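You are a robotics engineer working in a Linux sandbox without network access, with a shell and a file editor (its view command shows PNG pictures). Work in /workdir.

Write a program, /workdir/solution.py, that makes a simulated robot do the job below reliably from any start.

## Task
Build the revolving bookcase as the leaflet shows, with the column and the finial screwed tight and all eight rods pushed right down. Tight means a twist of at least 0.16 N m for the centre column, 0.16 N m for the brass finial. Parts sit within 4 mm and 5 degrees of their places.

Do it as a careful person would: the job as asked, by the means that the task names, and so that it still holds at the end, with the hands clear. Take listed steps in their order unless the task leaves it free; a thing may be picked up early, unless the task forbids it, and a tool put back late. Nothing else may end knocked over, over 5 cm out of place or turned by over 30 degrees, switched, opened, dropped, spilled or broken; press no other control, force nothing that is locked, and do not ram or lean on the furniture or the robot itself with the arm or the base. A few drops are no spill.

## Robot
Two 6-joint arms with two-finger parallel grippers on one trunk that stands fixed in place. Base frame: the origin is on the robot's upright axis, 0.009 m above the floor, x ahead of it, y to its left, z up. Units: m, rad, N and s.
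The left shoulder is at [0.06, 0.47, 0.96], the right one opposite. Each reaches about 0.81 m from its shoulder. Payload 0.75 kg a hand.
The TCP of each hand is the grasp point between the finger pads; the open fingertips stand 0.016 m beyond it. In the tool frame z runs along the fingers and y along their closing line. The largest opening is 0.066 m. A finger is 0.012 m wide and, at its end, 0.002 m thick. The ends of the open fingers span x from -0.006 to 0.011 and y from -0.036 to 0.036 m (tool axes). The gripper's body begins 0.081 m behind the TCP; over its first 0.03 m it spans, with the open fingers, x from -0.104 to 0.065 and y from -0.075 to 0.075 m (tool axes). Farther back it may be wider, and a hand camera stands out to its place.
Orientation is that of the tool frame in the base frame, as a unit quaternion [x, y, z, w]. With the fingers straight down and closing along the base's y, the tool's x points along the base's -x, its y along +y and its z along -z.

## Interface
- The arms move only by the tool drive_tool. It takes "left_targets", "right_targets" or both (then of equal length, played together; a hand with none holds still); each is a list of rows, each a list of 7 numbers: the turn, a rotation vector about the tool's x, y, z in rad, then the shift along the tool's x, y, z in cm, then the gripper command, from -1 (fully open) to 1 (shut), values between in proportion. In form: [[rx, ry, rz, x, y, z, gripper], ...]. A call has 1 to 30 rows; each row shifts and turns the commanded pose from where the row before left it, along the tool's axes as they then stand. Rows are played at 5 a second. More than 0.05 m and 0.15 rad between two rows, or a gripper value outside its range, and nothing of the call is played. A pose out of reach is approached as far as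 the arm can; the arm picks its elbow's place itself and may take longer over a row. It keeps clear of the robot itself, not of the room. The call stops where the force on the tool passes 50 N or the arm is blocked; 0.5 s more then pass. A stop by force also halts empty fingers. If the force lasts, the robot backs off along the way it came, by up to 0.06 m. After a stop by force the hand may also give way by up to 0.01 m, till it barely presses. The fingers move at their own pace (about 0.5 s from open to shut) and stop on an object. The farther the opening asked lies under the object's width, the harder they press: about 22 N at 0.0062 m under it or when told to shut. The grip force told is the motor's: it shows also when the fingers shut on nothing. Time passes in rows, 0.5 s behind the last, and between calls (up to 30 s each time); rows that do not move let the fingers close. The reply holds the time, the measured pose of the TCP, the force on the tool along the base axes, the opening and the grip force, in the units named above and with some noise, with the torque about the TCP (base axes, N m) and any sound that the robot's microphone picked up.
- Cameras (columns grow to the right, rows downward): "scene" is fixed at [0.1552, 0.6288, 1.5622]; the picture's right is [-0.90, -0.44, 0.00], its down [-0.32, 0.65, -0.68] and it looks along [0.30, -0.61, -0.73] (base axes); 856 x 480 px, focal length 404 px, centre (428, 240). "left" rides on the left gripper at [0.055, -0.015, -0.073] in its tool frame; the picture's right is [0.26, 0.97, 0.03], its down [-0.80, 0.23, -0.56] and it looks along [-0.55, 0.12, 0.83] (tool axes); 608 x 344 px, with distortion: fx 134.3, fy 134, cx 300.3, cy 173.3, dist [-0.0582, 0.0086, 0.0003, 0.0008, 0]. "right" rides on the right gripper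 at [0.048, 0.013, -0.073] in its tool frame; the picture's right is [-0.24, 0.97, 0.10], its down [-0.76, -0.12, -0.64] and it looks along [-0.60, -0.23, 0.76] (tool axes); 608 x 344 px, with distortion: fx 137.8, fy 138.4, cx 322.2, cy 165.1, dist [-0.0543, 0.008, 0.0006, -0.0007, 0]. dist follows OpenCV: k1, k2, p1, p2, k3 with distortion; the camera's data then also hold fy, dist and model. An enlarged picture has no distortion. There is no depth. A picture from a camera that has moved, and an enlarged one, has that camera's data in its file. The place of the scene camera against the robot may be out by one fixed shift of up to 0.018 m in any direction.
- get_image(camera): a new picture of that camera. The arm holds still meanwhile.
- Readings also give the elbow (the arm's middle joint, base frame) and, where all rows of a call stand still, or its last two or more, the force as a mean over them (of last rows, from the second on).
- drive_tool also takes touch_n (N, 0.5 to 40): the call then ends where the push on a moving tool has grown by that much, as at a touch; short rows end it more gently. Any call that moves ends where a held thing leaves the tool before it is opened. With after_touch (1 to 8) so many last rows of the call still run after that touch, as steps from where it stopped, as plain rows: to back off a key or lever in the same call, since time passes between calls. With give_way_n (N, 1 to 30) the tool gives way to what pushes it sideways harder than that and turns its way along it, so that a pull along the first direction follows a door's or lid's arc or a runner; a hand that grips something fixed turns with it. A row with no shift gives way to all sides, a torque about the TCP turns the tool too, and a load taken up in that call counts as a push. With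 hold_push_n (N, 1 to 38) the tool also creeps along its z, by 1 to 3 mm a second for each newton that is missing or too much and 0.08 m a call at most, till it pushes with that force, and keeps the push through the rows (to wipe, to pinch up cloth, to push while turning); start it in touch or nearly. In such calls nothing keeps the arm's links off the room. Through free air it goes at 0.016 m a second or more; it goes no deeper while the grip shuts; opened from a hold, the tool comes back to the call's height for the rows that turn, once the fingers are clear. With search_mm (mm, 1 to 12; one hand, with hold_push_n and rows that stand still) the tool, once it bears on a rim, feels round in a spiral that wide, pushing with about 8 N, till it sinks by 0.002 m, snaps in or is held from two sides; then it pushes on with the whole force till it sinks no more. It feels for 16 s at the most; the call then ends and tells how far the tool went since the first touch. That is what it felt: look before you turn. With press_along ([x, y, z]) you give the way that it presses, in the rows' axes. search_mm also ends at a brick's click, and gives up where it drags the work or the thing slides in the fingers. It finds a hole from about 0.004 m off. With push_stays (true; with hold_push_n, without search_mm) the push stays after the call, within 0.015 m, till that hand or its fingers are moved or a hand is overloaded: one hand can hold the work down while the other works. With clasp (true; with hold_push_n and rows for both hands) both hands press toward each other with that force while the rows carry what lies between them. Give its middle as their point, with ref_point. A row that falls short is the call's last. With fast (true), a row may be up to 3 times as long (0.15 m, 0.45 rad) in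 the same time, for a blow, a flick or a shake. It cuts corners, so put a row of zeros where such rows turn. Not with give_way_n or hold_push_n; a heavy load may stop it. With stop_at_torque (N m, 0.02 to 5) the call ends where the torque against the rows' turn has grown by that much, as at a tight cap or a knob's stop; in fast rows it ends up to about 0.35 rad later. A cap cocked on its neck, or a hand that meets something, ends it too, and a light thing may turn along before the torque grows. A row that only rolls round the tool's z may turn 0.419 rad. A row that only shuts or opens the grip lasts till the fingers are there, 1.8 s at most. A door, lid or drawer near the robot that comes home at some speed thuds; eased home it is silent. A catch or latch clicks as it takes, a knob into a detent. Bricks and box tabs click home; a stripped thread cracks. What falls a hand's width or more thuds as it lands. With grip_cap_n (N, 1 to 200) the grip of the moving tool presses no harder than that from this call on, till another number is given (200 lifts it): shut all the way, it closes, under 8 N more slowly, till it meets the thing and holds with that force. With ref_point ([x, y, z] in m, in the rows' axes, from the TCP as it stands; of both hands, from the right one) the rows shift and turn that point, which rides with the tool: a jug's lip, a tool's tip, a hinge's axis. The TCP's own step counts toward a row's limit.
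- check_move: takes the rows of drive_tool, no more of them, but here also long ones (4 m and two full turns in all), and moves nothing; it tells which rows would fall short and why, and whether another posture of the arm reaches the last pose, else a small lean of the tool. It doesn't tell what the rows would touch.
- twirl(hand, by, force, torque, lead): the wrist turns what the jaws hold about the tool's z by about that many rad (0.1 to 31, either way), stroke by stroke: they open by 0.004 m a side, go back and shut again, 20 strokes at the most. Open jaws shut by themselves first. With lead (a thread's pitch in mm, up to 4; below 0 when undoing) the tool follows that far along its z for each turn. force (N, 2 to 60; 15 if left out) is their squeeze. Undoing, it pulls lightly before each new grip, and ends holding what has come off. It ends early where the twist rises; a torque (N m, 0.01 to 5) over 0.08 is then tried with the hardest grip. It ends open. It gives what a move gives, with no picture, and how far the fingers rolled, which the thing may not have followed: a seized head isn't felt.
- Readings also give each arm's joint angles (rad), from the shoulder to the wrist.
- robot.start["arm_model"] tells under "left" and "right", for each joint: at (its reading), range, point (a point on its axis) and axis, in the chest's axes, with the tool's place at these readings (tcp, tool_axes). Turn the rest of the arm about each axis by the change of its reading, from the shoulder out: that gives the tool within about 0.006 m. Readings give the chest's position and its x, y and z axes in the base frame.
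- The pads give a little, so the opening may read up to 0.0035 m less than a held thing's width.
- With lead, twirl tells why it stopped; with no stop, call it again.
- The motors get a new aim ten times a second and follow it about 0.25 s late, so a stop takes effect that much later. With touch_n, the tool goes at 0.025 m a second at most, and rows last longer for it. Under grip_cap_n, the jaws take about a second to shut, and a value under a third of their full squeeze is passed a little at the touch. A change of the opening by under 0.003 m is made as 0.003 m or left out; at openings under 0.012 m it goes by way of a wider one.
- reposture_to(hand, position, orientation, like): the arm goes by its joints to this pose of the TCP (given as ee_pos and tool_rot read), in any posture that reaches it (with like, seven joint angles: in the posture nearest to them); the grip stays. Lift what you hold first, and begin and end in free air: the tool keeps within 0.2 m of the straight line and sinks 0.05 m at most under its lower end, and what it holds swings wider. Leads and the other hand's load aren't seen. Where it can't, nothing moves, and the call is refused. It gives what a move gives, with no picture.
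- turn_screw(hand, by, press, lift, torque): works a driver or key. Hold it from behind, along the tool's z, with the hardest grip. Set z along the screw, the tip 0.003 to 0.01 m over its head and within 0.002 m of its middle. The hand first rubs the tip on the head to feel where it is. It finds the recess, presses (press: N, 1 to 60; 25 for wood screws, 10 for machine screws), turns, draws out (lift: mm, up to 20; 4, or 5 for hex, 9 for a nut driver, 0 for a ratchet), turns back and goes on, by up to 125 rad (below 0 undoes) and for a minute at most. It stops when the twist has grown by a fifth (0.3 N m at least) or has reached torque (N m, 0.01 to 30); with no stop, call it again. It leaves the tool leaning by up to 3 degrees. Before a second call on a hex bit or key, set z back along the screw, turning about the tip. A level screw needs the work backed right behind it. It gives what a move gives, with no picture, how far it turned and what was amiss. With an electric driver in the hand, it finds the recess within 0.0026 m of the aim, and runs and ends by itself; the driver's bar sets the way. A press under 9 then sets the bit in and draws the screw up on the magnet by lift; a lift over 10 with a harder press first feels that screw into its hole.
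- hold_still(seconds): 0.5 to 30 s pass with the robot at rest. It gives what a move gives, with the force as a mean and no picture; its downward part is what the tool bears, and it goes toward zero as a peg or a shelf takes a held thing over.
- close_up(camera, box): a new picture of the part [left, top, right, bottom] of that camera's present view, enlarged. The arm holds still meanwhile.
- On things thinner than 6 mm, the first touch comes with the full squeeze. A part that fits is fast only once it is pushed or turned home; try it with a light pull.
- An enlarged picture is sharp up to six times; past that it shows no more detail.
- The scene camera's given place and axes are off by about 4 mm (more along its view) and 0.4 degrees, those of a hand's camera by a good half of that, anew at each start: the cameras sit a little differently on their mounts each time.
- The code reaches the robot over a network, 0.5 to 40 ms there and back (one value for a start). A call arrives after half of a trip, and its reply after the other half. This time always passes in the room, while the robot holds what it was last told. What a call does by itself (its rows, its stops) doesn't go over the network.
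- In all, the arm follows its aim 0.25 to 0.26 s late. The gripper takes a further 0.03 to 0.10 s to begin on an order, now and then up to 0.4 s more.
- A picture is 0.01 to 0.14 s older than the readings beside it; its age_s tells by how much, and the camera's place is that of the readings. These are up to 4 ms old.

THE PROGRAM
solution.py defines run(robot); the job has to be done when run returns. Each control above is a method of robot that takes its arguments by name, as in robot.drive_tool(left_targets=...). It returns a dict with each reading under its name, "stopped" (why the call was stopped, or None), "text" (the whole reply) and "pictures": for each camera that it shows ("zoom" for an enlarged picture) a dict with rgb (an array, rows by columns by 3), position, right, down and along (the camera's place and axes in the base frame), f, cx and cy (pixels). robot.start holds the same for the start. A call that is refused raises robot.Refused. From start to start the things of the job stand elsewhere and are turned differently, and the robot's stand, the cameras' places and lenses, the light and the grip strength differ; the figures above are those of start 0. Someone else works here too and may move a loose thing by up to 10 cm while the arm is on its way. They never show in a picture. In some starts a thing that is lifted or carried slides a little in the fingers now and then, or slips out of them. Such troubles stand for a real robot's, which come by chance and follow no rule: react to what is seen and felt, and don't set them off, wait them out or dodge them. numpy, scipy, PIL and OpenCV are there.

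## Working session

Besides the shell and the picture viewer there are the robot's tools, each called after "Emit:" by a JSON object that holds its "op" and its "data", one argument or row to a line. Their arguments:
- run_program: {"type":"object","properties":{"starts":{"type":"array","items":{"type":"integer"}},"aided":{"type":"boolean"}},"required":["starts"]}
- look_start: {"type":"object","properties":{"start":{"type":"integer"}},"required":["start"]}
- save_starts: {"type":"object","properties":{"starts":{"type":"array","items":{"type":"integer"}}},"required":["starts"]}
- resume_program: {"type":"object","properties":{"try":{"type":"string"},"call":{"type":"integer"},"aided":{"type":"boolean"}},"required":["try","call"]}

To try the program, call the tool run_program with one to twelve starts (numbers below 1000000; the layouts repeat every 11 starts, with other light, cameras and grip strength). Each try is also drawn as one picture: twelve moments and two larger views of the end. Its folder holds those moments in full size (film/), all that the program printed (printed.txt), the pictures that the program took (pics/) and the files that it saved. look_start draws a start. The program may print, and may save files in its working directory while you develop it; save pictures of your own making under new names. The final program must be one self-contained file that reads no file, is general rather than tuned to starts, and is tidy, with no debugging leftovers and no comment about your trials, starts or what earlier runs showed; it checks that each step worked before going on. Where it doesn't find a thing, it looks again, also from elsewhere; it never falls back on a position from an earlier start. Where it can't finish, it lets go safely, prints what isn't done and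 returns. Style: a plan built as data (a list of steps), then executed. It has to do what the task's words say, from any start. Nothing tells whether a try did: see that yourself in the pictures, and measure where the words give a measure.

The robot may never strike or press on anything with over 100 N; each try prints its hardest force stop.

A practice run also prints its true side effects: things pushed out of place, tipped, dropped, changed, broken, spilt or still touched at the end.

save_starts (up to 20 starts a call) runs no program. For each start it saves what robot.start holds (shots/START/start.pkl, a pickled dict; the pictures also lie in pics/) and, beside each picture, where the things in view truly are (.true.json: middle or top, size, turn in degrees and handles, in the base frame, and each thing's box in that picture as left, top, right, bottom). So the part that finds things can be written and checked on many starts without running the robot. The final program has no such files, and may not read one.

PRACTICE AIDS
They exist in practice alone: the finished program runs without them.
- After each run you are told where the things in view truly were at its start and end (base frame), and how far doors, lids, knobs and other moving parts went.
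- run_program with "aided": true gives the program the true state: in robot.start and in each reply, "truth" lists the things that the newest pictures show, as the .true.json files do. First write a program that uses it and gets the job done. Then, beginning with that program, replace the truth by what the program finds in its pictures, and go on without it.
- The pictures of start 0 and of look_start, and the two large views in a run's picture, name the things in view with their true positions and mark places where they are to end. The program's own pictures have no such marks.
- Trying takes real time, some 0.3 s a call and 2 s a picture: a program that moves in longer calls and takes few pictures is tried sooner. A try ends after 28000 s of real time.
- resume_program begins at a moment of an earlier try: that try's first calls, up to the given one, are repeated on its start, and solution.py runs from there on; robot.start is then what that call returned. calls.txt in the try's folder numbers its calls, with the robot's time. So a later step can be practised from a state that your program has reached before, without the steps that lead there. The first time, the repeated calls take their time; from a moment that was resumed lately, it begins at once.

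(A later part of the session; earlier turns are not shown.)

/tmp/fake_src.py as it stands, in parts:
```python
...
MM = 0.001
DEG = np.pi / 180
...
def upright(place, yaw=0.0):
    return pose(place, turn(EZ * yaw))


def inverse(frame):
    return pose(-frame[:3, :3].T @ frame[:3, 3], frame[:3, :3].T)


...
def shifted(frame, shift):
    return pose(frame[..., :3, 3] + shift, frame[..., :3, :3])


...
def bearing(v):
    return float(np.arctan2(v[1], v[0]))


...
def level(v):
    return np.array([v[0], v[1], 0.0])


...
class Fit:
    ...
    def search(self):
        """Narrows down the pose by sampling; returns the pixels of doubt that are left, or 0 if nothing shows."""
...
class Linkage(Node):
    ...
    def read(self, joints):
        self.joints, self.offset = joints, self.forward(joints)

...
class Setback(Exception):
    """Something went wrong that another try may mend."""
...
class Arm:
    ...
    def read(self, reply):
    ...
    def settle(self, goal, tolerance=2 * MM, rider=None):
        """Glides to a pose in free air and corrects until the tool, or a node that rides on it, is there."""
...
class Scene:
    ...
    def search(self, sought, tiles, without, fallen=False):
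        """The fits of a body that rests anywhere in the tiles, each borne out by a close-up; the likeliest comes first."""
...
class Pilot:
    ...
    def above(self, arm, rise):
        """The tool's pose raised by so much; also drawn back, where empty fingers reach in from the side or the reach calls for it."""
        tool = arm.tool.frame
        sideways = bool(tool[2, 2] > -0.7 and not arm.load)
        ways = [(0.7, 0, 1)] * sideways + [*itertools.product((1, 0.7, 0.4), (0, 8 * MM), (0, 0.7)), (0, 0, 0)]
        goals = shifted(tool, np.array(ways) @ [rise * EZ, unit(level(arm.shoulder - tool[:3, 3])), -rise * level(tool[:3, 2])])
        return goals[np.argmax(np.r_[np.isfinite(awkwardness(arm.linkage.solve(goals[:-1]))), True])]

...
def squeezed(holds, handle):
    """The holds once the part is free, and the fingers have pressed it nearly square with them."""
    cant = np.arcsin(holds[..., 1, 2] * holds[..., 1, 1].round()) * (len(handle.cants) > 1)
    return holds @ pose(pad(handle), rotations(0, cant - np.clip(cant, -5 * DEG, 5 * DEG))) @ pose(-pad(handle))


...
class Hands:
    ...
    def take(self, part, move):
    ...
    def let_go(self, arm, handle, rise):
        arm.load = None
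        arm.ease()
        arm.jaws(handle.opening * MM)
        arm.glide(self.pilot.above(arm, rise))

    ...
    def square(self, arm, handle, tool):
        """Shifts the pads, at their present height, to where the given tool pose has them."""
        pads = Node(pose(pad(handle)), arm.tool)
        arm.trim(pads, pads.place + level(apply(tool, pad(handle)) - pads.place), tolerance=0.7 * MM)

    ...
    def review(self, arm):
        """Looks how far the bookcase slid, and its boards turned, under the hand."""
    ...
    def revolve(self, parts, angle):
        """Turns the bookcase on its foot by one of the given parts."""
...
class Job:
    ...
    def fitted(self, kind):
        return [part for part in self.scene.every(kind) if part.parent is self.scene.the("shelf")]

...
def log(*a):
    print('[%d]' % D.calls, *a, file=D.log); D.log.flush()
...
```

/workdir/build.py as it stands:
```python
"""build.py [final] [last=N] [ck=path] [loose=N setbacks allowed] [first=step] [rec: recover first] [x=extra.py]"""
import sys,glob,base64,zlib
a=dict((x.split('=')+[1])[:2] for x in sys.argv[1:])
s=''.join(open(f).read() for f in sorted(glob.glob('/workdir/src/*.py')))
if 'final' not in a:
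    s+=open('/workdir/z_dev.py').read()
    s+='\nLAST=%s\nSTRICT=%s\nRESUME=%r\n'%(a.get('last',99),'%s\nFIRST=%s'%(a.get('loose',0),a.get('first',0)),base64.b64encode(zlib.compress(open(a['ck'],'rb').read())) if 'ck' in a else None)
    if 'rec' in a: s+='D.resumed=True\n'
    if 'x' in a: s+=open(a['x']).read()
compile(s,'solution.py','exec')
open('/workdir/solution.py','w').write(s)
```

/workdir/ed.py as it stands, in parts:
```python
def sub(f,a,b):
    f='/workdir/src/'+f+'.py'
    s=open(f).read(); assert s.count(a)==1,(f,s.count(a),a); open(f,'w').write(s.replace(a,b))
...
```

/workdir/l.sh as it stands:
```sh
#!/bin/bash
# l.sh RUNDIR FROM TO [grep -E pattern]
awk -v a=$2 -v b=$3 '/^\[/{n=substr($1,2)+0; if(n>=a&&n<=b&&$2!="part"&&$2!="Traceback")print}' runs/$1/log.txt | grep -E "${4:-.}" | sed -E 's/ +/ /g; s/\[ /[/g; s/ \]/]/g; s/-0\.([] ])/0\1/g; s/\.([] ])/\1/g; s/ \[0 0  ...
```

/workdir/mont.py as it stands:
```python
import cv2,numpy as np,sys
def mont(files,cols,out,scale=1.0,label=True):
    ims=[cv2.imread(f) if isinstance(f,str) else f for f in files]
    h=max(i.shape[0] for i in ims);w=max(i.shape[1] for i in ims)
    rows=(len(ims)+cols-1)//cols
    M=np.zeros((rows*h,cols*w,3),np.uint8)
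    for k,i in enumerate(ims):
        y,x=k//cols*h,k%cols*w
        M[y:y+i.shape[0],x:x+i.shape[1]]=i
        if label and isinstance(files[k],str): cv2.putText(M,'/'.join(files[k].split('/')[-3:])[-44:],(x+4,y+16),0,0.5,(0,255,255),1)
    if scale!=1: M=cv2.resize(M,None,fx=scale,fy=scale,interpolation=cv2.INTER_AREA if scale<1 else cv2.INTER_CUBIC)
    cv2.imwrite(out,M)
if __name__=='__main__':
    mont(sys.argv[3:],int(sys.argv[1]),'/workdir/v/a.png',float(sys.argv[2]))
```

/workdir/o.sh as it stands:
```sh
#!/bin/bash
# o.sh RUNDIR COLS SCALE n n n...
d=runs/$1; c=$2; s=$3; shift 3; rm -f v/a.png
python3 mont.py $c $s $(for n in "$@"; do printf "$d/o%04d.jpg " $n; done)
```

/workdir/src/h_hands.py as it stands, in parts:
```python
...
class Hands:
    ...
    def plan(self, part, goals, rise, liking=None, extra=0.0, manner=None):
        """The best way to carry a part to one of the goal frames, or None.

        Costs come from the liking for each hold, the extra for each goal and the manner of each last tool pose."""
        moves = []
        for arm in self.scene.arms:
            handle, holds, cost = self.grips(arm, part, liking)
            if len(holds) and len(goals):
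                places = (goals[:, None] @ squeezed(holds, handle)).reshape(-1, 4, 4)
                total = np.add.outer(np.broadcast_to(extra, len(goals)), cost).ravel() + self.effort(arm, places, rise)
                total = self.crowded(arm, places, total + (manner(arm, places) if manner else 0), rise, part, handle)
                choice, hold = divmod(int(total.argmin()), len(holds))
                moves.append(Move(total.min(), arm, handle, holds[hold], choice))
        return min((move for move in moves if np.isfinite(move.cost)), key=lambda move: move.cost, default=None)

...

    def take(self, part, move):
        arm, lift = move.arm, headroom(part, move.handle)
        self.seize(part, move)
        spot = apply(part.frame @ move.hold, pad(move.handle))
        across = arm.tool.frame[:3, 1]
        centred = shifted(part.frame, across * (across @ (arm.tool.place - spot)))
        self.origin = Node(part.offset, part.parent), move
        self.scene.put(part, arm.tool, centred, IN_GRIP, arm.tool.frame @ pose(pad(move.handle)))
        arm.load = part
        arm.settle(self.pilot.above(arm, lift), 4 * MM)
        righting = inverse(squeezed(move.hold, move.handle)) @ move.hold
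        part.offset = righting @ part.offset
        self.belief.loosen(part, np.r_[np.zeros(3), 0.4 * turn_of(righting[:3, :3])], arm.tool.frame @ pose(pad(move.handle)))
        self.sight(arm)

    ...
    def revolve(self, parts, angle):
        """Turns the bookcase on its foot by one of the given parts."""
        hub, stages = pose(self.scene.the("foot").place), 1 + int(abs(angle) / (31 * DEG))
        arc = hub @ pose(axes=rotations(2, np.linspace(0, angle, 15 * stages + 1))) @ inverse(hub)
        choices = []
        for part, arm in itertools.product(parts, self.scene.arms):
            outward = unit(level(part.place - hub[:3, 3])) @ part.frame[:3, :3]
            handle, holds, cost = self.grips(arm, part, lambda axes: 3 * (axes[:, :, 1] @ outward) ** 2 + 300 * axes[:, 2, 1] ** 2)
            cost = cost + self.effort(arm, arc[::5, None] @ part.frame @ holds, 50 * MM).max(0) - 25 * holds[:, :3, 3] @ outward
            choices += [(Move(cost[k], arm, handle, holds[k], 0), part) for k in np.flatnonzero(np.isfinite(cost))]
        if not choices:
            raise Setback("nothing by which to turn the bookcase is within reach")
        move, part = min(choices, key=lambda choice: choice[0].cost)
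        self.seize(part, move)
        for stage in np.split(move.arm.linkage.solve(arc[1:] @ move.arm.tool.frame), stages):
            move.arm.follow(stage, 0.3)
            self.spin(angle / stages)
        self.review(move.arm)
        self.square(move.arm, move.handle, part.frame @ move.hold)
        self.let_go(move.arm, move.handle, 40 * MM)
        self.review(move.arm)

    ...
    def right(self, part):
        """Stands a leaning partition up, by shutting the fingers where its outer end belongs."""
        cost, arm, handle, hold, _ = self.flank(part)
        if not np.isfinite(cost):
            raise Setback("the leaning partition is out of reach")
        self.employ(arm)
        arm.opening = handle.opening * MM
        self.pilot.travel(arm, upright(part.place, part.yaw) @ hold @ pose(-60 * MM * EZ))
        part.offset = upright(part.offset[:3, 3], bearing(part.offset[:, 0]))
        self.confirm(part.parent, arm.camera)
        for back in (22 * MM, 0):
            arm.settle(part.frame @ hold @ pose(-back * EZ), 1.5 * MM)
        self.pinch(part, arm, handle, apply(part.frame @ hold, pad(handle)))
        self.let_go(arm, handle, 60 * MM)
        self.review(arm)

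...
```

```bash
cd /workdir && ./l.sh 051_start1019 900 1330 "STEP|SETB|take|release|shortfall|travel|sink|search|gauged|jaws|revolve|right " | grep -v " obs " | cut -c1-140 | head -120
```

```text
[900] gauged partition [-25.7 44.7 6.9] tilt .0
[901] gauged partition [-44.7 -25.8 6.6] tilt .1
[901] STEP 13 top board on the pin t 1406 cpu 92
[901] take top [300.3 -290.2 734.2] right 1.48 dir [-62 17 -77] [5.9 -1.6 29.7]
[903] travel left [439.5 353.7 963.2] miss [.1 1.9 3.1] q [8 33 94 -66 105 116] cpu .0
[904] travel right [305.9 -292.3 813.9] miss [.9 1.1 3.9] q [20 29 111 23 76 -154] cpu .0
[906] glide right [305.9 -292.2 799] miss [-.2 -.5 1] [0 .3 -.1] F [-1.2 -.9 .9] w 65.9 
[908] glide right [305.9 -292.2 768.1] miss [1.7 -.3 -.7] [-.1 -.1 .1] F [-2.1 -1.2 1.6] w 65.9 
[913] jaws right 38.2 moved [-.5 -.4 0] F [2.2 .6 2.1]
[914] glide right [306.4 -292.5 814.6] miss [2.3 1.2 4.8] [0 -.5 -.2] F [1.9 1.9 -7.8] w 38.2 
[917] SETBACK no free path travel <- bring <- seat <- stack <- stack_board <- act
[921] glide right [304.6 -294.2 825.1] miss [-2 1.4 -.4] [.4 -.2 .5] F [0 0 -5.9] w 38.4 
[923] STEP 13 top board on the pin t 1449 cpu 102
[924] travel right [308.9 -293.3 799.4] miss [-.6 1.7 -1.3] q [17 39 103 26 88 -159] cpu .0
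[928] glide right [308.8 -293.9 771.3] miss [.7 -.9 .4] [0 -.3 0] F [-2.2 -.9 -1.7] w 38.4 
[932] sink False {} miss [-.7 -.8 -10.4] push -3 [-3, -3, -4, 5] F [-2.4 -2.9 6.9]
[934] jaws right 64.3 moved [.1 .7 .5] F [.1 -.1 -1.2]
[935] glide right [347.1 -307.4 799.1] miss [1.5 -1.8 .7] [-.3 -.5 .2] F [0 .2 -2] w 64.3 
[936] take top [300.7 -289.2 734.4] right 1.49 dir [-62 17 -77] [5.9 -1.6 29.7]
[937] travel right [306.4 -291.4 814.1] miss [-.7 -.9 -1.5] q [20 28 111 23 77 -154] cpu .0
[939] glide right [306.6 -291.5 799.1] miss [.4 .4 -.4] [.4 -.1 -.1] F [.7 .5 1.4] w 64.3 
[941] glide right [306.6 -291.6 768.1] miss [.3 .5 1] [.2 .1 -.2] F [-2 -1 1.5] w 64.3 
[949] jaws right 38.2 moved [-1.1 1.4 .3] F [-1.9 -2.1 3.2]
[950] glide right [306 -290.9 814.6] miss [.5 -.4 1.8] [.4 .1 .1] F [3.4 1.1 -6.4] w 38.2 
[955] travel right [346.9 45.1 1045.5] miss [4.8 -.8 18] q [65 18 86 -22 32 24] cpu 8.8
[964] glide right [346.5 45.6 1037.5] miss [-1.7 3.2 6.5] [1 -.2 .3] F [2.1 4.4 -3.8] w 38.2 
[965] glide right [346.5 45.6 1037.5] miss [-.7 .8 3.6] [.5 -.1 .1] F [.3 1 -5.2] w 38.2 
[966] glide right [346.5 45.6 1029.5] miss [-.1 .1 -1.7] [-.2 0 .1] F [.2 1.1 -2.4] w 38.2 
[987] sink True {'swinging': True} miss [-1.4 -.9 2.8] push -4 [-3, -3, -3] F [-.2 -.9 -3.2]
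[990] sink False {} miss [-3.6 -2.2 -30.4] push -3 [-2, 4, 9] F [.6 -2.1 8.9]
[994] shortfall 28.2
[995] glide right [346.1 45.4 1015.4] miss [-.4 -.6 0] [0 .1 .1] F [1.8 4.4 -4.2] w 38.2 
[1012] sink False {'swinging': True} miss [-2.8 -1.8 -3.2] push -6 [-3, -2, -1, 4] F [-4.1 -6.3 3.4]
[1016] shortfall 29.0
[1017] glide right [345.8 44.2 1015.1] miss [.5 -.7 -3] [-.2 .1 0] F [2 4.4 -4.1] w 38.2 
[1030] sink False {'swinging': True} miss [-1.1 -1.7 -3] push -5 [-3, -3, 0, 5] F [-.5 -2.5 4.5]
[1034] shortfall 29.5
[1037] glide right [346.1 45.1 1015.6] miss [.3 .1 -2] [-.4 -.2 .1] F [1.3 1.5 -5.6] w 38.2 
[1052] sink False {'swinging': True} miss [-2 -2.3 -2.5] push -5 [-2, -2, 2] F [-.8 -3.4 2]
[1056] shortfall 29.5
[1057] glide right [344.6 44.2 1015.5] miss [-.6 -1 3.1] [.2 .4 -.1] F [3.9 3.5 -5.3] w 38.2 
[1070] sink False {'swinging': True} miss [.3 -.5 -2.3] push -6 [-3, -3, -2, 3] F [-.8 -3.1 3.1]
[1074] shortfall 29.3
[1075] glide right [346.2 43.6 1015.4] miss [1.1 -.8 2.7] [.1 -.4 .2] F [.8 .9 -5.5] w 38.2 
[1089] sink False {'swinging': True} miss [-3.2 -2.4 -2.5] push -5 [-2, -2, 0, 4] F [-3.1 -5.1 3.4]
[1093] shortfall 29.5
[1096] glide right [345 45.4 1015.4] miss [-.4 .2 -.1] [0 .4 -.2] F [2.2 1 -5.3] w 38.2 
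[1112] sink False {'swinging': True} miss [-.1 -.7 -2.6] push -4 [-3, -2, 2] F [1.2 -1.4 2.3]
[1116] shortfall 29.5
[1117] glide right [344.5 43 1015.4] miss [0 -.2 1.9] [.1 .2 -.3] F [1.8 3.7 -5] w 38.2 
[1129] sink False {'swinging': True} miss [1 1.2 -2.5] push -5 [-3, -2, 1] F [-1.2 -3 .9]
[1133] shortfall 29.5
[1134] glide right [346.4 44.8 1015.4] miss [1.9 .8 1.9] [.1 0 -.1] F [.9 .4 -6.2] w 38.2 
[1135] glide right [346.4 44.8 1015.4] miss [.2 -.6 -2.9] [0 -.1 .3] F [-1.3 -2.9 -4.2] w 38.2 
[1157] sink False {'swinging': True} miss [-2.8 -2.5 -2.3] push -4 [-3, -3, 0, 2, 4] F [-5.8 -9.3 3.3]
[1161] shortfall 29.3
[1164] glide right [343.9 45.1 1015.1] miss [-1.4 -.6 -.1] [0 -.1 -.1] F [2.7 3.5 -5] w 38.2 
[1190] sink False {'swinging': True} miss [-.2 -1.5 -2.4] push -5 [-3, -2, -1, 1] F [.8 -6.6 1]
[1194] shortfall 29.2
[1195] glide right [345.7 43 1015] miss [1.7 -.9 3.3] [0 -.1 0] F [5.2 3.6 -5.8] w 38.2 
[1196] glide right [345.7 43 1015] miss [1.7 -.1 2] [.2 -.1 0] F [4.9 3.2 -7.6] w 38.2 
[1223] sink False {'swinging': True} miss [-4.8 -1.8 -1.7] push -6 [-3, -3, -3, 0, 2] F [-3.4 -6.4 1.7]
[1227] shortfall 28.4
[1228] glide right [345.1 45.7 1014] miss [-.9 -1.9 -6.5] [-.7 -.1 0] F [1.9 4.4 -4.4] w 38.2 
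[1229] glide right [345.1 45.7 1014] miss [-1.1 -1.1 -5.6] [-.8 .3 .1] F [.4 .5 -2.9] w 38.2 
[1230] glide right [345.1 45.7 1014] miss [-.3 2 -1.2] [.3 .1 .3] F [0 -.6 -3.2] w 38.2 
[1244] sink False {'swinging': True} miss [-2.7 -1.9 -2.6] push -3 [-2, 0, 2, 4] F [-2.2 -6.3 3.6]
[1248] shortfall 28.5
[1250] SETBACK the top does not go down lower <- seat <- stack <- stack_board <- act
[1254] glide right [346.8 46.8 1023.1] miss [.9 1.5 5.4] [.5 0 -.2] F [.3 .7 -5.7] w 38.2 
[1256] STEP 13 top board on the pin t 1812 cpu 127
[1258] travel right [308.6 -293.1 797] miss [-2.3 -7.2 -2.3] q [16 44 99 30 94 -161] cpu 2.1
[1262] glide right [309.1 -293.5 775.6] miss [.6 -3.4 -1.6] [-.7 0 -.1] F [-2.9 -.9 -2] w 38.4 
[1263] glide right [309.1 -293.5 775.6] miss [-.5 -1.4 0] [-.1 .2 0] F [-1.4 -.3 -2.2] w 38.4 
[1268] sink False {} miss [-1.9 -.8 -10.3] push -3 [-3, -3, -2, -2, 4] F [0 -1.9 4.7]
[1270] jaws right 64.3 moved [.2 1.1 .2] F [1.4 .4 -1.6]
[1271] glide right [351.3 -307.7 803.2] miss [1.5 -1.7 .4] [-.3 -.4 .1] F [-1 .3 -1.9] w 64.3 
[1272] take top [302.6 -289 734.4] right 1.46 dir [-62 17 -77] [5.9 -1.6 29.7]
[1273] travel right [308.2 -291.2 814.1] miss [-2 .1 -2.4] q [20 28 110 23 77 -154] cpu .0
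[1275] glide right [308.3 -291.4 799.1] miss [1.3 .7 .1] [.4 -.4 0] F [-.2 -.1 1] w 64.3 
[1277] glide right [308.3 -291.4 768.1] miss [-1 -.3 1] [0 .1 -.3] F [-2 -.8 1.5] w 64.3 
[1281] jaws right 38.2 moved F [-1.8 -.5 .3]
[1282] glide right [309.1 -291.2 814.3] miss [.5 1.5 2] [.2 -.2 0] F [2.6 1.3 -6.2] w 38.2 
[1287] travel right [346.2 45 1046.4] miss [-.1 2.1 10.1] q [64 20 78 -16 43 18] cpu 9.0
[1296] glide right [346.1 45.4 1038.1] miss [.1 .7 5.6] [.6 -.4 .4] F [1.4 3.7 -2.8] w 38.2 
[1297] glide right [346.1 45.4 1030.1] miss [-.5 0 1.2] [.2 -.1 0] F [1.2 3.5 -2.7] w 38.2 
[1308] sink True {'swinging': True} miss [-.8 .3 5] push -4 [-3] F [-.4 -1.4 -2.7]
[1314] sink False {} miss [-3.1 -.2 -.8] push -3 [-3, -1, -2, -2, 0, 10] F [-.8 -5.9 9.7]
[1318] shortfall -1.2
[1318] release at [2.3 0 -.9] tilt .1
[1329] jaws right 64.0 moved [-3.4 2.1 -.2] F [1.9 -.3 2.2]
[1330] glide right [318.1 15.5 1020.5] miss [6.4 -3 -1.1] [-.1 0 -.7] F [1.9 3.5 -.2] w 64.3 
```

```bash
cd /workdir && for r in 051_start1028 051_start1017; do echo == $r; ./l.sh $r 400 1400 "STEP|SETB|take|release|shortfall|search|gauged|revolve|obs .* rack" | grep -v hidden | awk '/obs/{ if ($0 !~ /\[-?[0-9][0-9]?\.?[0-9]? |\[-?[.0-9]+ -?[1-9]/) next} {print}' | cut -c1-130 | head -70; done
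```

```text
== 051_start1028
[404] STEP 7 column screwed tight t 678 cpu 60
[404] take column [350.3 419.1 743.5] left .04 dir [0 0 -100] [-.3 1 123]
[447] shortfall 5.1
[463] shortfall 5.2
[486] shortfall 5.3
[510] shortfall -.9
[651] STEP 8 partition 1 in its groove t 1083 cpu 66
[651] take partition [591.4 195.7 748.9] left 1.11 dir [-17 -9 -98] [-.7 1.1 142.6]
[698] shortfall -.7
[698] release at [.1 -1.2 -.3] tilt 1.0
[707] gauged partition [-44.5 -26.5 -34.3] tilt .1
[707] STEP 9 partition 2 in its groove t 1158 cpu 70
[707] take partition [551 66.4 748.9] left 1.87 dir [-64 -9 -76] [10.6 1.1 137.3]
[752] shortfall -1.2
[752] release at [.8 .7 -.8] tilt 1.6
[762] gauged partition [-27.2 44.2 -34.5] tilt .1
[762] STEP 10 partition 3 in its groove t 1226 cpu 73
[762] revolve 90
[762] take partition [340.1 78.8 786.2] left .74 dir [0 0 -100] [18.2 0 142.3]
[784] take partition [640.8 177.5 748.6] left 3.82 dir [-62 -26 -74] [10.4 3.4 137]
[832] shortfall 5.4
[847] shortfall 5.2
[863] shortfall 6.0
[882] shortfall -1.7
[882] release at [1.1 -.1 -1.2] tilt .8
[889] gauged partition [-25.4 44.4 -32.3] tilt 4.3
[889] STEP 11 partition 4 in its groove t 1392 cpu 82
[889] revolve 90
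[889] take partition [342.1 78.5 786] left .75 dir [0 0 -100] [18.2 0 142.3]
[909] take partition [604.2 52.2 748.6] left 4.11 dir [-74 -26 -62] [32.8 3.4 135.1]
[914] SETBACK the partition is not where it was confirm <- seize <- take <- fetch <- fetch_for <- place_partition <- slot_partitio
[923] obs left rack .79 (.07 n75 s.2) (.79 n71 s3.0) [26.5 -12.6 0] [0 0 10.7]
[924] STEP 11 partition 4 in its groove t 1454 cpu 85
[924] take partition [643.6 41.4 748.2] left 4.96 dir [-84 -26 -48] [33.6 3.4 133]
[975] shortfall 6.1
[998] shortfall 7.7
[1019] shortfall 7.7
[1051] shortfall 8.7
[1073] shortfall 7.1
[1095] shortfall 7.9
[1117] shortfall 6.3
[1140] shortfall 7.4
[1159] shortfall 6.6
[1179] shortfall 6.3
[1200] shortfall 7.3
[1221] shortfall 7.4
[1223] SETBACK the partition does not go down lower <- place_partition <- slot_partition <- act
[1229] STEP 11 partition 4 in its groove t 1763 cpu 98
[1262] shortfall 7.2
[1284] shortfall 6.2
[1308] shortfall 6.7
[1333] shortfall 6.4
[1355] shortfall -1.6
[1355] release at [-.3 1.6 -1.1] tilt .6
[1370] gauged partition [-34.4 37.1 -33.5] tilt 4.3
[1370] STEP 12 partitions upright t 1907 cpu 104
[1371] gauged partition [44.9 25.5 8.1] tilt 4.4
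[1372] gauged partition [-44.7 -25.8 6.5] tilt .1
[1373] gauged partition [-25.3 44.3 8] tilt 4.2
[1374] gauged partition [25.7 -44.5 7.7] tilt .2
[1387] gauged partition [44.9 25.3 6.8] tilt .2
[1388] gauged partition [-44.7 -26 6.9] tilt .2
[1390] gauged partition [-25.3 44.4 6.7] tilt 4.4
[1392] gauged partition [26 -45 6.2] tilt .1
== 051_start1017
[436] shortfall -.8
[575] STEP 8 partition 1 in its groove t 1002 cpu 63
[575] take partition [589.1 201.4 749.4] left 1.12 dir [-17 -9 -98] [-.7 1.1 142.6]
[631] shortfall -.3
[631] release at [.4 .5 0] tilt 1.3
[639] gauged partition [-46 23 -33.7] tilt .2
[639] STEP 9 partition 2 in its groove t 1098 cpu 69
[639] take partition [545.9 73.4 749.3] left 1.77 dir [-50 -9 -86] [9.1 1.1 139.1]
[679] shortfall -1.3
[679] release at [-1.5 1.8 -.9] tilt 2.2
[689] gauged partition [21.7 46.4 -33.8] tilt .1
[689] STEP 10 partition 3 in its groove t 1164 cpu 72
[689] revolve 90
[689] take partition [337.3 81.1 786.1] left .72 dir [0 0 -100] [18.2 0 142.4]
[708] take partition [639.3 185.6 749.3] left 3.83 dir [-62 -26 -74] [10.4 3.4 137.1]
[760] shortfall -.6
[760] release at [-.3 .2 -.3] tilt 1.2
[768] gauged partition [21.3 46 -33.8] tilt .2
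[768] STEP 11 partition 4 in its groove t 1282 cpu 76
[768] revolve 90
[768] take partition [337.2 81.4 786.1] left .72 dir [0 0 -100] [18.2 0 142.4]
[787] take partition [595.3 62.8 749.2] left 3.98 dir [-74 -26 -62] [11.5 3.4 135.2]
[792] SETBACK the partition is not where it was confirm <- seize <- take <- fetch <- fetch_for <- place_partition <- slot_partitio
[801] obs left rack .90 (.06 n75 s.1) (.90 n92 s2.9) [24.4 -13.2 -.2] [0 0 8.3]
[802] STEP 11 partition 4 in its groove t 1342 cpu 78
[802] take partition [630.8 51.2 749.6] left 5.05 dir [-84 -26 -48] [33.6 3.4 133.1]
[847] shortfall -1.9
[847] release at [-.7 -.3 -1.5] tilt .9
[854] gauged partition [22.7 46.9 -32.8] tilt .1
[854] STEP 12 partitions upright t 1402 cpu 80
[855] gauged partition [25.7 -44.7 7.7] tilt .3
[856] gauged partition [-25.6 44.8 6.2] tilt .2
[857] gauged partition [44.7 25.6 7.6] tilt .2
[858] gauged partition [-44.3 -25.7 7.6] tilt .3
[858] STEP 13 top board on the pin t 1402 cpu 80
[858] take top [386.5 -402.7 743.7] right .79 dir [0 64 -77] [0 -6.1 28.3]
[908] shortfall 28.8
[934] shortfall .9
[934] release at [.8 1.5 .9] tilt .0
[943] STEP 14 rod 1 pushed down t 1519 cpu 84
[943] take rod [540.5 -430.9 749.5] right .22 dir [17 -30 -94] [-.8 1.4 187.1]
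[985] shortfall -4.3
[1003] shortfall -3.0
[1008] shortfall -3.6
[1008] release at [-1 5 -3.3] tilt .5
[1019] gauged rod [97.6 98.2 7.6] tilt .5
[1019] STEP 15 rod 2 pushed down t 1617 cpu 87
[1019] take rod [545.4 -383.1 749.6] right .26 dir [13 -48 -87] [-1 3.8 186.6]
[1060] shortfall -2.4
[1085] shortfall -.4
[1090] shortfall -1.4
[1090] release at [-1 3.4 -1.7] tilt .2
[1103] gauged rod [97.6 56.7 8.5] tilt .3
[1103] STEP 16 rod 3 pushed down t 1715 cpu 91
[1103] revolve -87
[1103] take rod [234.6 23.8 786.7] left .52 dir [-17 -4 -98] [-.7 -.2 187.1]
[1131] take rod [550.1 -334.8 749.5] right .28 dir [25 -43 -87] [-2 3.4 186.6]
[1172] shortfall -5.2
[1190] shortfall -.1
[1195] shortfall -.4
[1195] release at [-.4 1.8 -1.5] tilt .3
[1206] gauged rod [-56.7 97.6 7.8] tilt .5
[1206] STEP 17 rod 4 pushed down t 1859 cpu 95
[1206] take rod [584.5 -434.6 749.4] right .23 dir [17 -30 -94] [-.8 1.4 187]
[1260] shortfall -3.2
[1288] shortfall -1.6
[1293] shortfall -3.4
[1293] release at [-.2 -.3 -3.4] tilt .5
[1305] gauged rod [-97.9 97.4 8] tilt .7
[1305] STEP 18 rod 5 pushed down t 1980 cpu 99
```

```bash
cd /workdir && for r in 051_start1028 051_start1017; do echo == $r; grep -E "part rack|search rack" runs/$r/log.txt | cut -c1-140; ls runs/$r | grep -v "^o[0-9]\|^ck" | tr '\n' ' '; done; ./l.sh 051_start1028 784 806 | cut -c1-140;  ./l.sh 051_start1028 924 950 | cut -c1-140
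```

```text
== 051_start1028
[12]  search rack ('0.95', array([596.3, 110.5, 738.9]), 71, 0, 0.958)
[2805]   part rack [630.6 111.7 742.1] yaw 83.3 tilt 0.0 on - [653.4 115.8  -0.1]
calls.txt data.pkl film film.png log.txt obs.pkl pics printed.txt solution.py == 051_start1017
[13]  search rack ('0.99', array([589.2, 126.3, 737.7]), 71, 0, 0.962)
[2128]   part rack [619.2 121.1 743.4] yaw 79.6 tilt 0.0 on - [641.3 125.4  -0.3]
calls.txt data.pkl film film.png log.txt obs.pkl pics printed.txt solution.py [784] obs scene shelf .67 (.67 n617 s.8) (.67 n617 s.6) [.5 0 0] [0 0 .3]
[784] obs right shelf .86 (.86 n168 s.5) [0 -.1 0]
[784] take partition [640.8 177.5 748.6] left 3.82 dir [-62 -26 -74] [10.4 3.4 137]
[786] travel left [641.4 188.3 935.6] miss [1.1 .7 4.8] q [-13 58 29 -45 77 -86] cpu .0
[787] obs left partition .72 (.19 n98 s3.3) (.72 n101 s2.8) [4.7 -1.7 -.1] [0 0 2.1]
[788] glide left [645.8 186.5 920.6] miss [1.6 -.6 7.5] [.1 -.7 .2] F [8.5 -1.6 0] w 31.6 
[789] glide left [645.8 186.5 920.6] miss [1.5 1 3.2] [-.1 -.4 0] F [2.2 -.7 -1.4] w 31.6 
[790] obs left partition .86 (.86 n52 s1.6) [-.3 -.1 0] [0 0 .1]
[791] glide left [645.4 186.4 889.6] miss [-2.4 -.5 -4.6] [0 .7 .2] F [-.2 .1 .9] w 31.6 
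[792] glide left [645.4 186.4 889.6] miss [-.4 .1 2.7] [-.1 .1 .1] F [5.5 -1.1 -.8] w 31.6 
[793] obs left partition .87 (.85 n52 s5.0) (.87 n55 s1.5) [-.6 5 -.1] [0 0 -.1]
[795] trim 2 off [.8 .5 .7]
[796] jaws left 7.0 moved [-.7 -.9 2.8] F [3 -1 -.8]
[797] glide left [644.8 191 939] miss [-2.2 -1.5 -5.5] [-.1 .3 -.4] F [-6.9 2 -1.4] w 7.0 
[798] obs left partition .54 (.64 n67 s1.9) (.65 n67 s1.7)
[799] obs scene partition .48 (.48 n172 s3.5) (.49 n174 s1.9)
[800] obs right partition .54 (.61 n64 s3.5) (.66 n63 s1.6)
[801] obs left partition .54 (.64 n66 s1.9) (.66 n66 s1.2)
[802] obs scene partition .48 (.48 n171 s3.5) (.48 n126 s2.8)
[803] obs right partition .54 (.56 n63 s3.5) (.63 n61 s.8)
[924] obs left partition .89 (.89 n79 s.5) [-.3 .2 -.4] [-.9 .1 .1]
[924] STEP 11 partition 4 in its groove t 1454 cpu 85
[924] take partition [643.6 41.4 748.2] left 4.96 dir [-84 -26 -48] [33.6 3.4 133]
[925] travel left [644.7 77.1 930.7] miss [-.7 1.6 -4.3] q [-21 61 34 -63 57 -91] cpu .0
[926] obs left partition .83 (.13 n124 s4.3) (.83 n110 s2.1) [5.3 3.4 1.2] [-.6 -.1 -.1]
[927] glide left [649.8 81.8 916.5] miss [-.3 -1.7 -1.7] [0 .2 0] F [.6 -.1 1.1] w 32.0 
[928] obs left partition .83 (.83 n84 s1.5) [-.3 .2 -.2] [.1 0 .1]
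[929] glide left [649.4 81.7 885.4] miss [1.5 -.5 -.7] [0 .2 -.3] F [.4 0 .8] w 32.0 
[930] obs left partition .86 (.80 n97 s6.3) (.86 n103 s1.5) [-2.9 -2.6 -.3] [.2 0 0]
[940] trim 10 off [.3 1.2 -1.5]
[941] jaws left 7.0 moved [.1 -1.1 1.5] F [-4.5 2.3 .6]
[942] glide left [647 78.8 931.2] miss [2.2 -1.5 5] [-.2 -.4 .1] F [.4 -.4 -2.6] w 6.6 
[943] obs left partition .88 (.88 n75 s1.2) [4.5 1.9 .2] [.6 -1.2 4]
[944] obs scene partition .88 (.88 n280 s7.0) (.88 n279 s3.9) [-.7 7 -5.4] [1.2 .1 .3]
[945] obs right partition .96 (.62 n113 s1.7) (.96 n110 s1.7) [.1 1.6 4.1] [-.2 -.3 .5]
[947] travel left [348.6 132.6 949.9] miss [1.2 2 -3.2] q [-26 21 104 -68 73 -54] cpu .1
[948] obs left shelf .61 (.61 n55 s1.4) (.56 n55 s.5) [-.2 .1 0] [0 0 .1]
[949] obs scene shelf .59 (.59 n598 s.9) (.59 n598 s.7) [.1 0 0]
[950] obs right shelf .85 (.85 n171 s.7) [0 -.1 0]
```

```bash
cd /workdir && cat > /tmp/rk.py <<'E'
import glob,re,numpy as np
for f in sorted(glob.glob('/workdir/runs/0[2-5]*_start*/log.txt')):
    t=open(f).read()
    out=[]
    for k in ('rack','stand'):
        a=re.search(r"search %s \('[\d.]+', array\(\[([^\]]*)\]\), (-?\d+)"%k,t); b=re.findall(r'part %s \[([^\]]*)\] yaw ([\d.-]+)'%k,t)
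        if a and b:
            p=np.array([float(x) for x in a[1].split(',')]);q=np.array([float(x) for x in b[-1][0].split()])
            d=np.hypot(*(p-q)[:2]);y=(float(b[-1][1])-int(a[2])+90)%180-90
            if d>17 or abs(y)>6: out.append('%s %.0f mm %.0f deg'%(k,d,y))
    n=f.split('/')[-2]
    if out: print(n,int(n.split('start')[1])%11,out)
E
timeout 100 python3 /tmp/rk.py
```

```text
029_start107 8 ['rack 653 mm 11 deg']
029_start108 9 ['rack 23 mm -0 deg']
029_start110 0 ['rack 27 mm 0 deg']
033_start203 5 ['rack 24 mm 10 deg']
033_start205 7 ['rack 23 mm -1 deg', 'stand 19 mm 0 deg']
033_start207 9 ['rack 19 mm 0 deg']
033_start208 10 ['rack 24 mm 0 deg']
033_start214 5 ['rack 13 mm 10 deg']
034_start208 10 ['rack 20 mm 0 deg']
039_start297 0 ['rack 19 mm 0 deg']
039_start302 5 ['rack 40 mm 2 deg']
039_start306 9 ['rack 20 mm 2 deg']
040_start406 10 ['rack 18 mm 0 deg']
041_start406 10 ['rack 19 mm 0 deg']
041_start495 0 ['rack 23 mm 0 deg']
041_start496 1 ['rack 27 mm -1 deg', 'stand 21 mm 0 deg']
041_start500 5 ['rack 13 mm 12 deg']
041_start504 9 ['rack 26 mm -0 deg']
042_start1000 10 ['rack 38 mm 0 deg', 'stand 18 mm -0 deg']
042_start1001 0 ['rack 39 mm 24 deg', 'stand 20 mm 0 deg']
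042_start1002 1 ['rack 18 mm -0 deg']
042_start1006 5 ['rack 13 mm 9 deg']
042_start1010 9 ['stand 20 mm -0 deg']
042_start1011 10 ['rack 20 mm -1 deg']
051_start1012 0 ['rack 18 mm 1 deg']
051_start1017 5 ['rack 30 mm 9 deg']
051_start1022 10 ['rack 25 mm 0 deg']
051_start1028 5 ['rack 34 mm 12 deg']
```

```bash
cd /workdir && ./o.sh 051_start1028 3 0.8 793 798 799 800 806 807 2>&1 | tail -2; ./l.sh 051_start1028 803 816 | cut -c1-140; sed -n 150,239p src/b_shapes.py | grep -n -i "rack\|HOLDERS" ; grep -n "def above" -A14 src/g_plan.py
```

```text
          ^^^^^^^
AttributeError: 'NoneType' object has no attribute 'shape'
[803] obs right partition .54 (.56 n63 s3.5) (.63 n61 s.8)
[807] travel left [335.4 118.4 957.2] miss [-.1 -2.8 -1.2] q [-35 11 105 -47 57 -76] cpu 2.7
[808] obs left shelf .86 (.86 n136 s.9) [0 .2 0]
[809] obs scene shelf .65 (.65 n671 s.8) (.66 n671 s.5)
[810] obs right shelf .85 (.85 n188 s.8)
[811] obs left partition .43 (.43 n63 s1.8) (.54 n63 s1.9)
[812] obs scene partition .87 (.87 n104 s2.8) [5.7 .9 1.7] [.1 -2.7 4]
[813] obs right partition .72 (.72 n21 s.6) (.76 n22 s.4) [-.1 -.7 .2] [-.2 0 0]
[814] glide left [336.9 118.4 947.5] miss [.2 -.9 1] [-.2 .3 .1] F [-3 1.2 -.8] w 6.6 
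[815] glide left [345.8 88.6 939.5] miss [-1.8 .5 .6] [0 .2 -.2] F [-2.5 2.3 -1.1] w 6.6 
[816] obs left shelf .85 (.85 n113 s1.6) [-.1 .1 0]
57:RACK_SLOTS = [pose([x, y, 6]) for x in (-70, 70) for y in (-24, 24)]
77:    "rack": [Block([-140.2, -41.8, 0], [140.2, 41.8, 30.6], PINE)],
88:HOLDERS = {"rack": ("partition", RACK_SLOTS), "stand": ("rod", STAND_HOLES)}
99:    def above(self, arm, rise):
100-        """The tool's pose raised by so much; also drawn back, where empty fingers reach in from the side or the reach calls for it."""
101-        tool = arm.tool.frame
102-        sideways = bool(tool[2, 2] > -0.7 and not arm.load)
103-        ways = [(0.7, 0, 1)] * sideways + [*itertools.product((1, 0.7, 0.4), (0, 8 * MM), (0, 0.7)), (0, 0, 0)]
104-        goals = shifted(tool, np.array(ways) @ [rise * EZ, unit(level(arm.shoulder - tool[:3, 3])), -rise * level(tool[:3, 2])])
105-        return goals[np.argmax(np.r_[np.isfinite(awkwardness(arm.linkage.solve(goals[:-1]))), True])]
106-
107-    def park(self, arm):
108-        """Draws the arm in over the robot's platform, where it hides least from the scene camera."""
109-        scene = self.scene
110-        spots = np.array([[x, y, scene.height] for x in (0.24, 0.34, 0.5) for y in np.arange(-0.55, 0.5, 0.05)])
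111-        angles = -arm.side * np.array([85, 100, 115, 130]) * DEG
112-        goals = pose(arm.shoulder + 0.24 * rotations(2, angles)[..., 0] + 0.06 * EZ, attitude(angles))
113-        self.travel(arm, goals[np.argmin(self.hiding(arm, arm.linkage.solve(goals), spots) + 0.03 * np.abs(angles))])
```

View /workdir/v/a.png

```text
The path /workdir/v/a.png does not exist. Please provide a valid path.
```

```bash
cd /workdir && ./o.sh 051_start1028 2 0.8 793 798 799 800 2>&1 | tail -2
```

```text
(no output)
```

View /workdir/v/a.png

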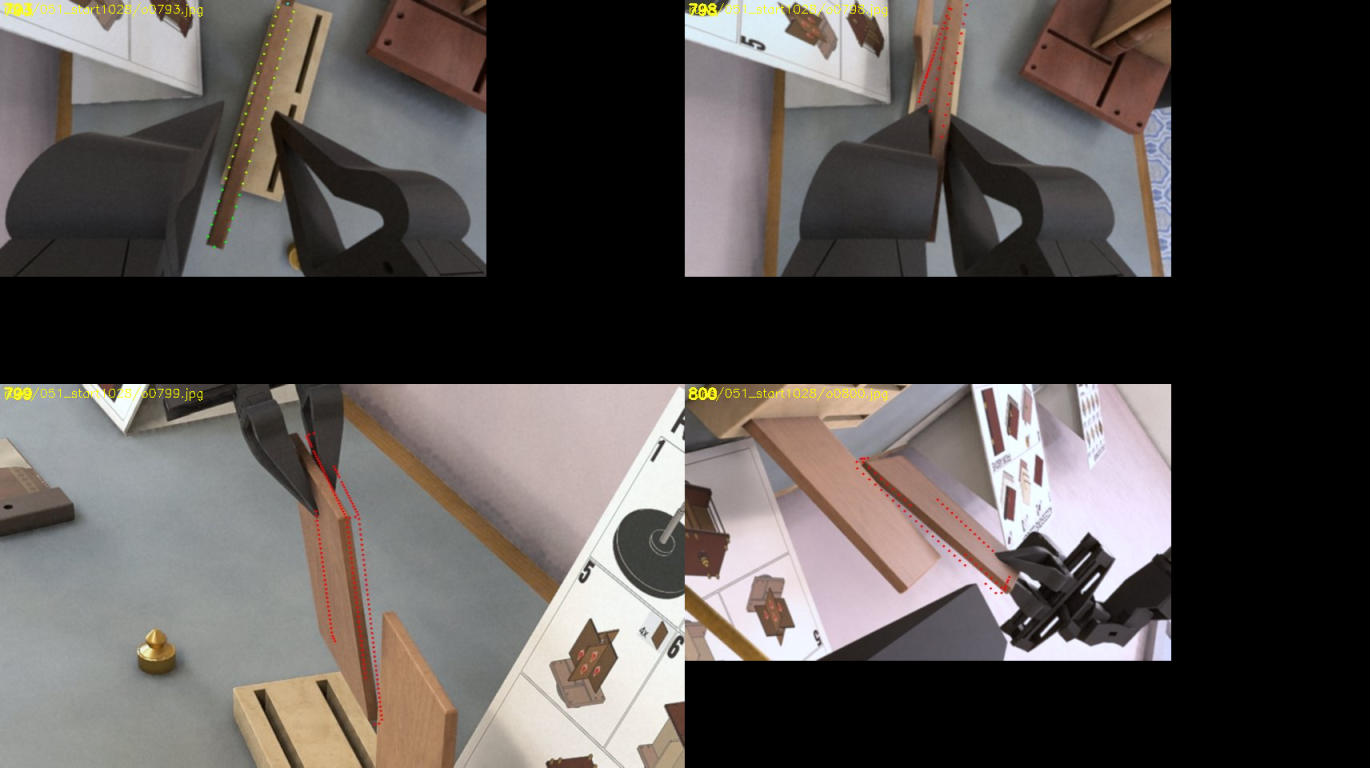

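```bash
cd /workdir && cat > /tmp/e1.py <<'E'
from ed import *
sub('h_hands','''        arm.load = part
        arm.settle(self.pilot.above(arm, lift), 4 * MM)
        righting = inverse(squeezed(move.hold, move.handle)) @ move.hold
        part.offset = righting @ part.offset
''','''        arm.load = part
        righting = inverse(squeezed(move.hold, move.handle)) @ move.hold
        part.offset = righting @ part.offset
        arm.settle(shifted(self.pilot.above(arm, lift), level(centred[:3, 3] - part.place)), 4 * MM)
''')
sub('h_hands','''    def take(self, part, move):
''','''    def take(self, part, move):
        """Seizes a part and lifts it so that its lower end rises straight up, though the squeeze may swing it."""
''')
sub('h_hands','''        """Turns the bookcase on its foot by one of the given parts."""''','''        """Turns the bookcase on its foot by one of the given parts, and leaves that part upright."""''')
sub('h_hands','''        self.square(move.arm, move.handle, part.frame @ move.hold)
        self.let_go(move.arm, move.handle, 40 * MM)''','''        part.offset = upright(part.offset[:3, 3], bearing(part.offset[:, 0]))
        self.square(move.arm, move.handle, part.frame @ move.hold)
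        self.let_go(move.arm, move.handle, 40 * MM)''')
sub('i_job','''        for arm in self.scene.arms:
            self.hands.review(arm)
        if abs(self.skew) > 1.2 * DEG:
            self.hands.revolve(self.fitted("rod"), 0)
''','''        for count in range(4):
            for arm in self.scene.arms:
                self.hands.review(arm)
            if abs(self.skew) < (1.2 + 0.2 * count) * DEG:
                return
            self.hands.revolve(self.fitted("rod"), 0)
        raise Setback("the top board does not come square with the shelf")
''')
E
cat ed.py; PYTHONPATH=/workdir python3 /tmp/e1.py && diff -r bak/src_051 src; ls runs/051_start1012/ck19*; ls runs/051_start1028/ck0[78]*; ls runs/051_start1017/ck0[67]*
```

```text
def sub(f,a,b):
    f='/workdir/src/'+f+'.py'
    s=open(f).read(); assert s.count(a)==1,(f,s.count(a),a); open(f,'w').write(s.replace(a,b))
def method(f,name,text):
    """replace def/class `name` (with its indentation) by text"""
    import re
    f='/workdir/src/'+f+'.py';s=open(f).read()
    m=list(re.finditer(r'^( *)(def|class) '+name+r'\b',s,re.M));assert len(m)==1,(name,len(m));m=m[0]
    e=re.compile(r'\n+(?= {0,%d}\S)'%len(m.group(1))).search(s,m.end())
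    open(f,'w').write(s[:m.start()]+text.strip('\n')+(s[e.start():] if e else '\n'))
diff -r bak/src_051/h_hands.py src/h_hands.py
239a240
>         """Seizes a part and lifts it so that its lower end rises straight up, though the squeeze may swing it."""
248d248
<         arm.settle(self.pilot.above(arm, lift), 4 * MM)
250a251
>         arm.settle(shifted(self.pilot.above(arm, lift), level(centred[:3, 3] - part.place)), 4 * MM)
473c474
<         """Turns the bookcase on its foot by one of the given parts."""
---
>         """Turns the bookcase on its foot by one of the given parts, and leaves that part upright."""
489a491
>         part.offset = upright(part.offset[:3, 3], bearing(part.offset[:, 0]))
diff -r bak/src_051/i_job.py src/i_job.py
382,384c382,386
<         for arm in self.scene.arms:
<             self.hands.review(arm)
<         if abs(self.skew) > 1.2 * DEG:
---
>         for count in range(4):
>             for arm in self.scene.arms:
>                 self.hands.review(arm)
>             if abs(self.skew) < (1.2 + 0.2 * count) * DEG:
>                 return
385a388
>         raise Setback("the top board does not come square with the shelf")
runs/051_start1012/ck1927.pkl
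runs/051_start1028/ck0707.pkl
runs/051_start1028/ck0762.pkl
runs/051_start1028/ck0889.pkl
runs/051_start1017/ck0639.pkl
runs/051_start1017/ck0689.pkl
runs/051_start1017/ck0768.pkl
runs/051_start1017/ck0792.pkl
```

```bash
cd /workdir && python3 build.py ck=runs/051_start1012/ck1927.pkl loose=30 && sed -n '1925,1930p' runs/051_start1012/calls.txt | cut -c1-120
```

```text
1925 2852.7 s close_up
1926 2852.7 s close_up
1927 2852.9 s close_up
1928 2853.0 s close_up
1929 2853.1 s close_up
1930 2853.2 s close_up
```

Emit:
{"op": "resume_program", "data": {
  "try": "051_start1012",
  "call": 1927
}}

```text
start 1012: the program ran to its end; ended at 3100 s after 256 calls; force stops 0; side effects: none; picture: runs/052_start1012/film.png
truly, at the start (base frame, m): bookcase foot middle [0.53, -0.109, 0.774], turned 161.0 degrees; bearing ring middle [0.274, -0.015, 0.735], turned -139.0 degrees; grooved shelf middle [0.351, 0.274, 0.75], turned -85.0 degrees; partition middle [0.539, 0.309, 0.815], turned -80.0 degrees; partition middle [0.585, 0.318, 0.815], turned -80.0 degrees; partition middle [0.563, 0.175, 0.815], turned -80.0 degrees; partition middle [0.609, 0.183, 0.815], turned -80.0 degrees; top board middle [0.333, -0.352, 0.744], turned -92.0 degrees; gallery rod middle [0.514, -0.269, 0.828], turned -77.0 degrees; gallery rod middle [0.558, -0.259, 0.828], turned -77.0 degrees; gallery rod middle [0.525, -0.316, 0.828], turned -77.0 degrees; gallery rod middle [0.569, -0.306, 0.828], turned -77.0 degrees; gallery rod middle [0.537, -0.364, 0.828], turned -77.0 degrees; gallery rod middle [0.58, -0.354, 0.828], turned -77.0 degrees; gallery rod middle [0.548, -0.412, 0.828], turned -77.0 degrees; gallery rod middle [0.591, -0.401, 0.828],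 turned -77.0 degrees
truly, at the end (base frame, m): bookcase foot middle [0.343, 0.034, 0.774], turned 161.0 degrees; bearing ring middle [0.343, 0.033, 0.761], turned 10.0 degrees; grooved shelf middle [0.343, 0.033, 0.785], turned 174.0 degrees; partition middle [0.298, 0.013, 0.852], turned -6.0 degrees; partition middle [0.323, 0.079, 0.852], turned -96.0 degrees; partition middle [0.389, 0.053, 0.852], turned 174.0 degrees; partition middle [0.363, -0.012, 0.852], turned 84.0 degrees; top board middle [0.343, 0.034, 0.945], turned 172.0 degrees; gallery rod middle [0.45, 0.116, 0.866], turned -154.0 degrees; gallery rod middle [0.237, -0.049, 0.866], turned 20.0 degrees; gallery rod middle [0.386, -0.068, 0.866], turned 96.0 degrees; gallery rod middle [0.261, 0.141, 0.866], turned -66.0 degrees; gallery rod middle [0.426, -0.073, 0.866], turned 172.0 degrees; gallery rod middle [0.3, 0.136, 0.866], turned -72.0 degrees; gallery rod middle [0.445, 0.077, 0.866], turned -147.0 degrees; gallery rod middle [0.242, -0.009, 0.866], turned 34.0 degrees
everything in its place: the top board does not come square with the shelf
The bookcase is built.
```

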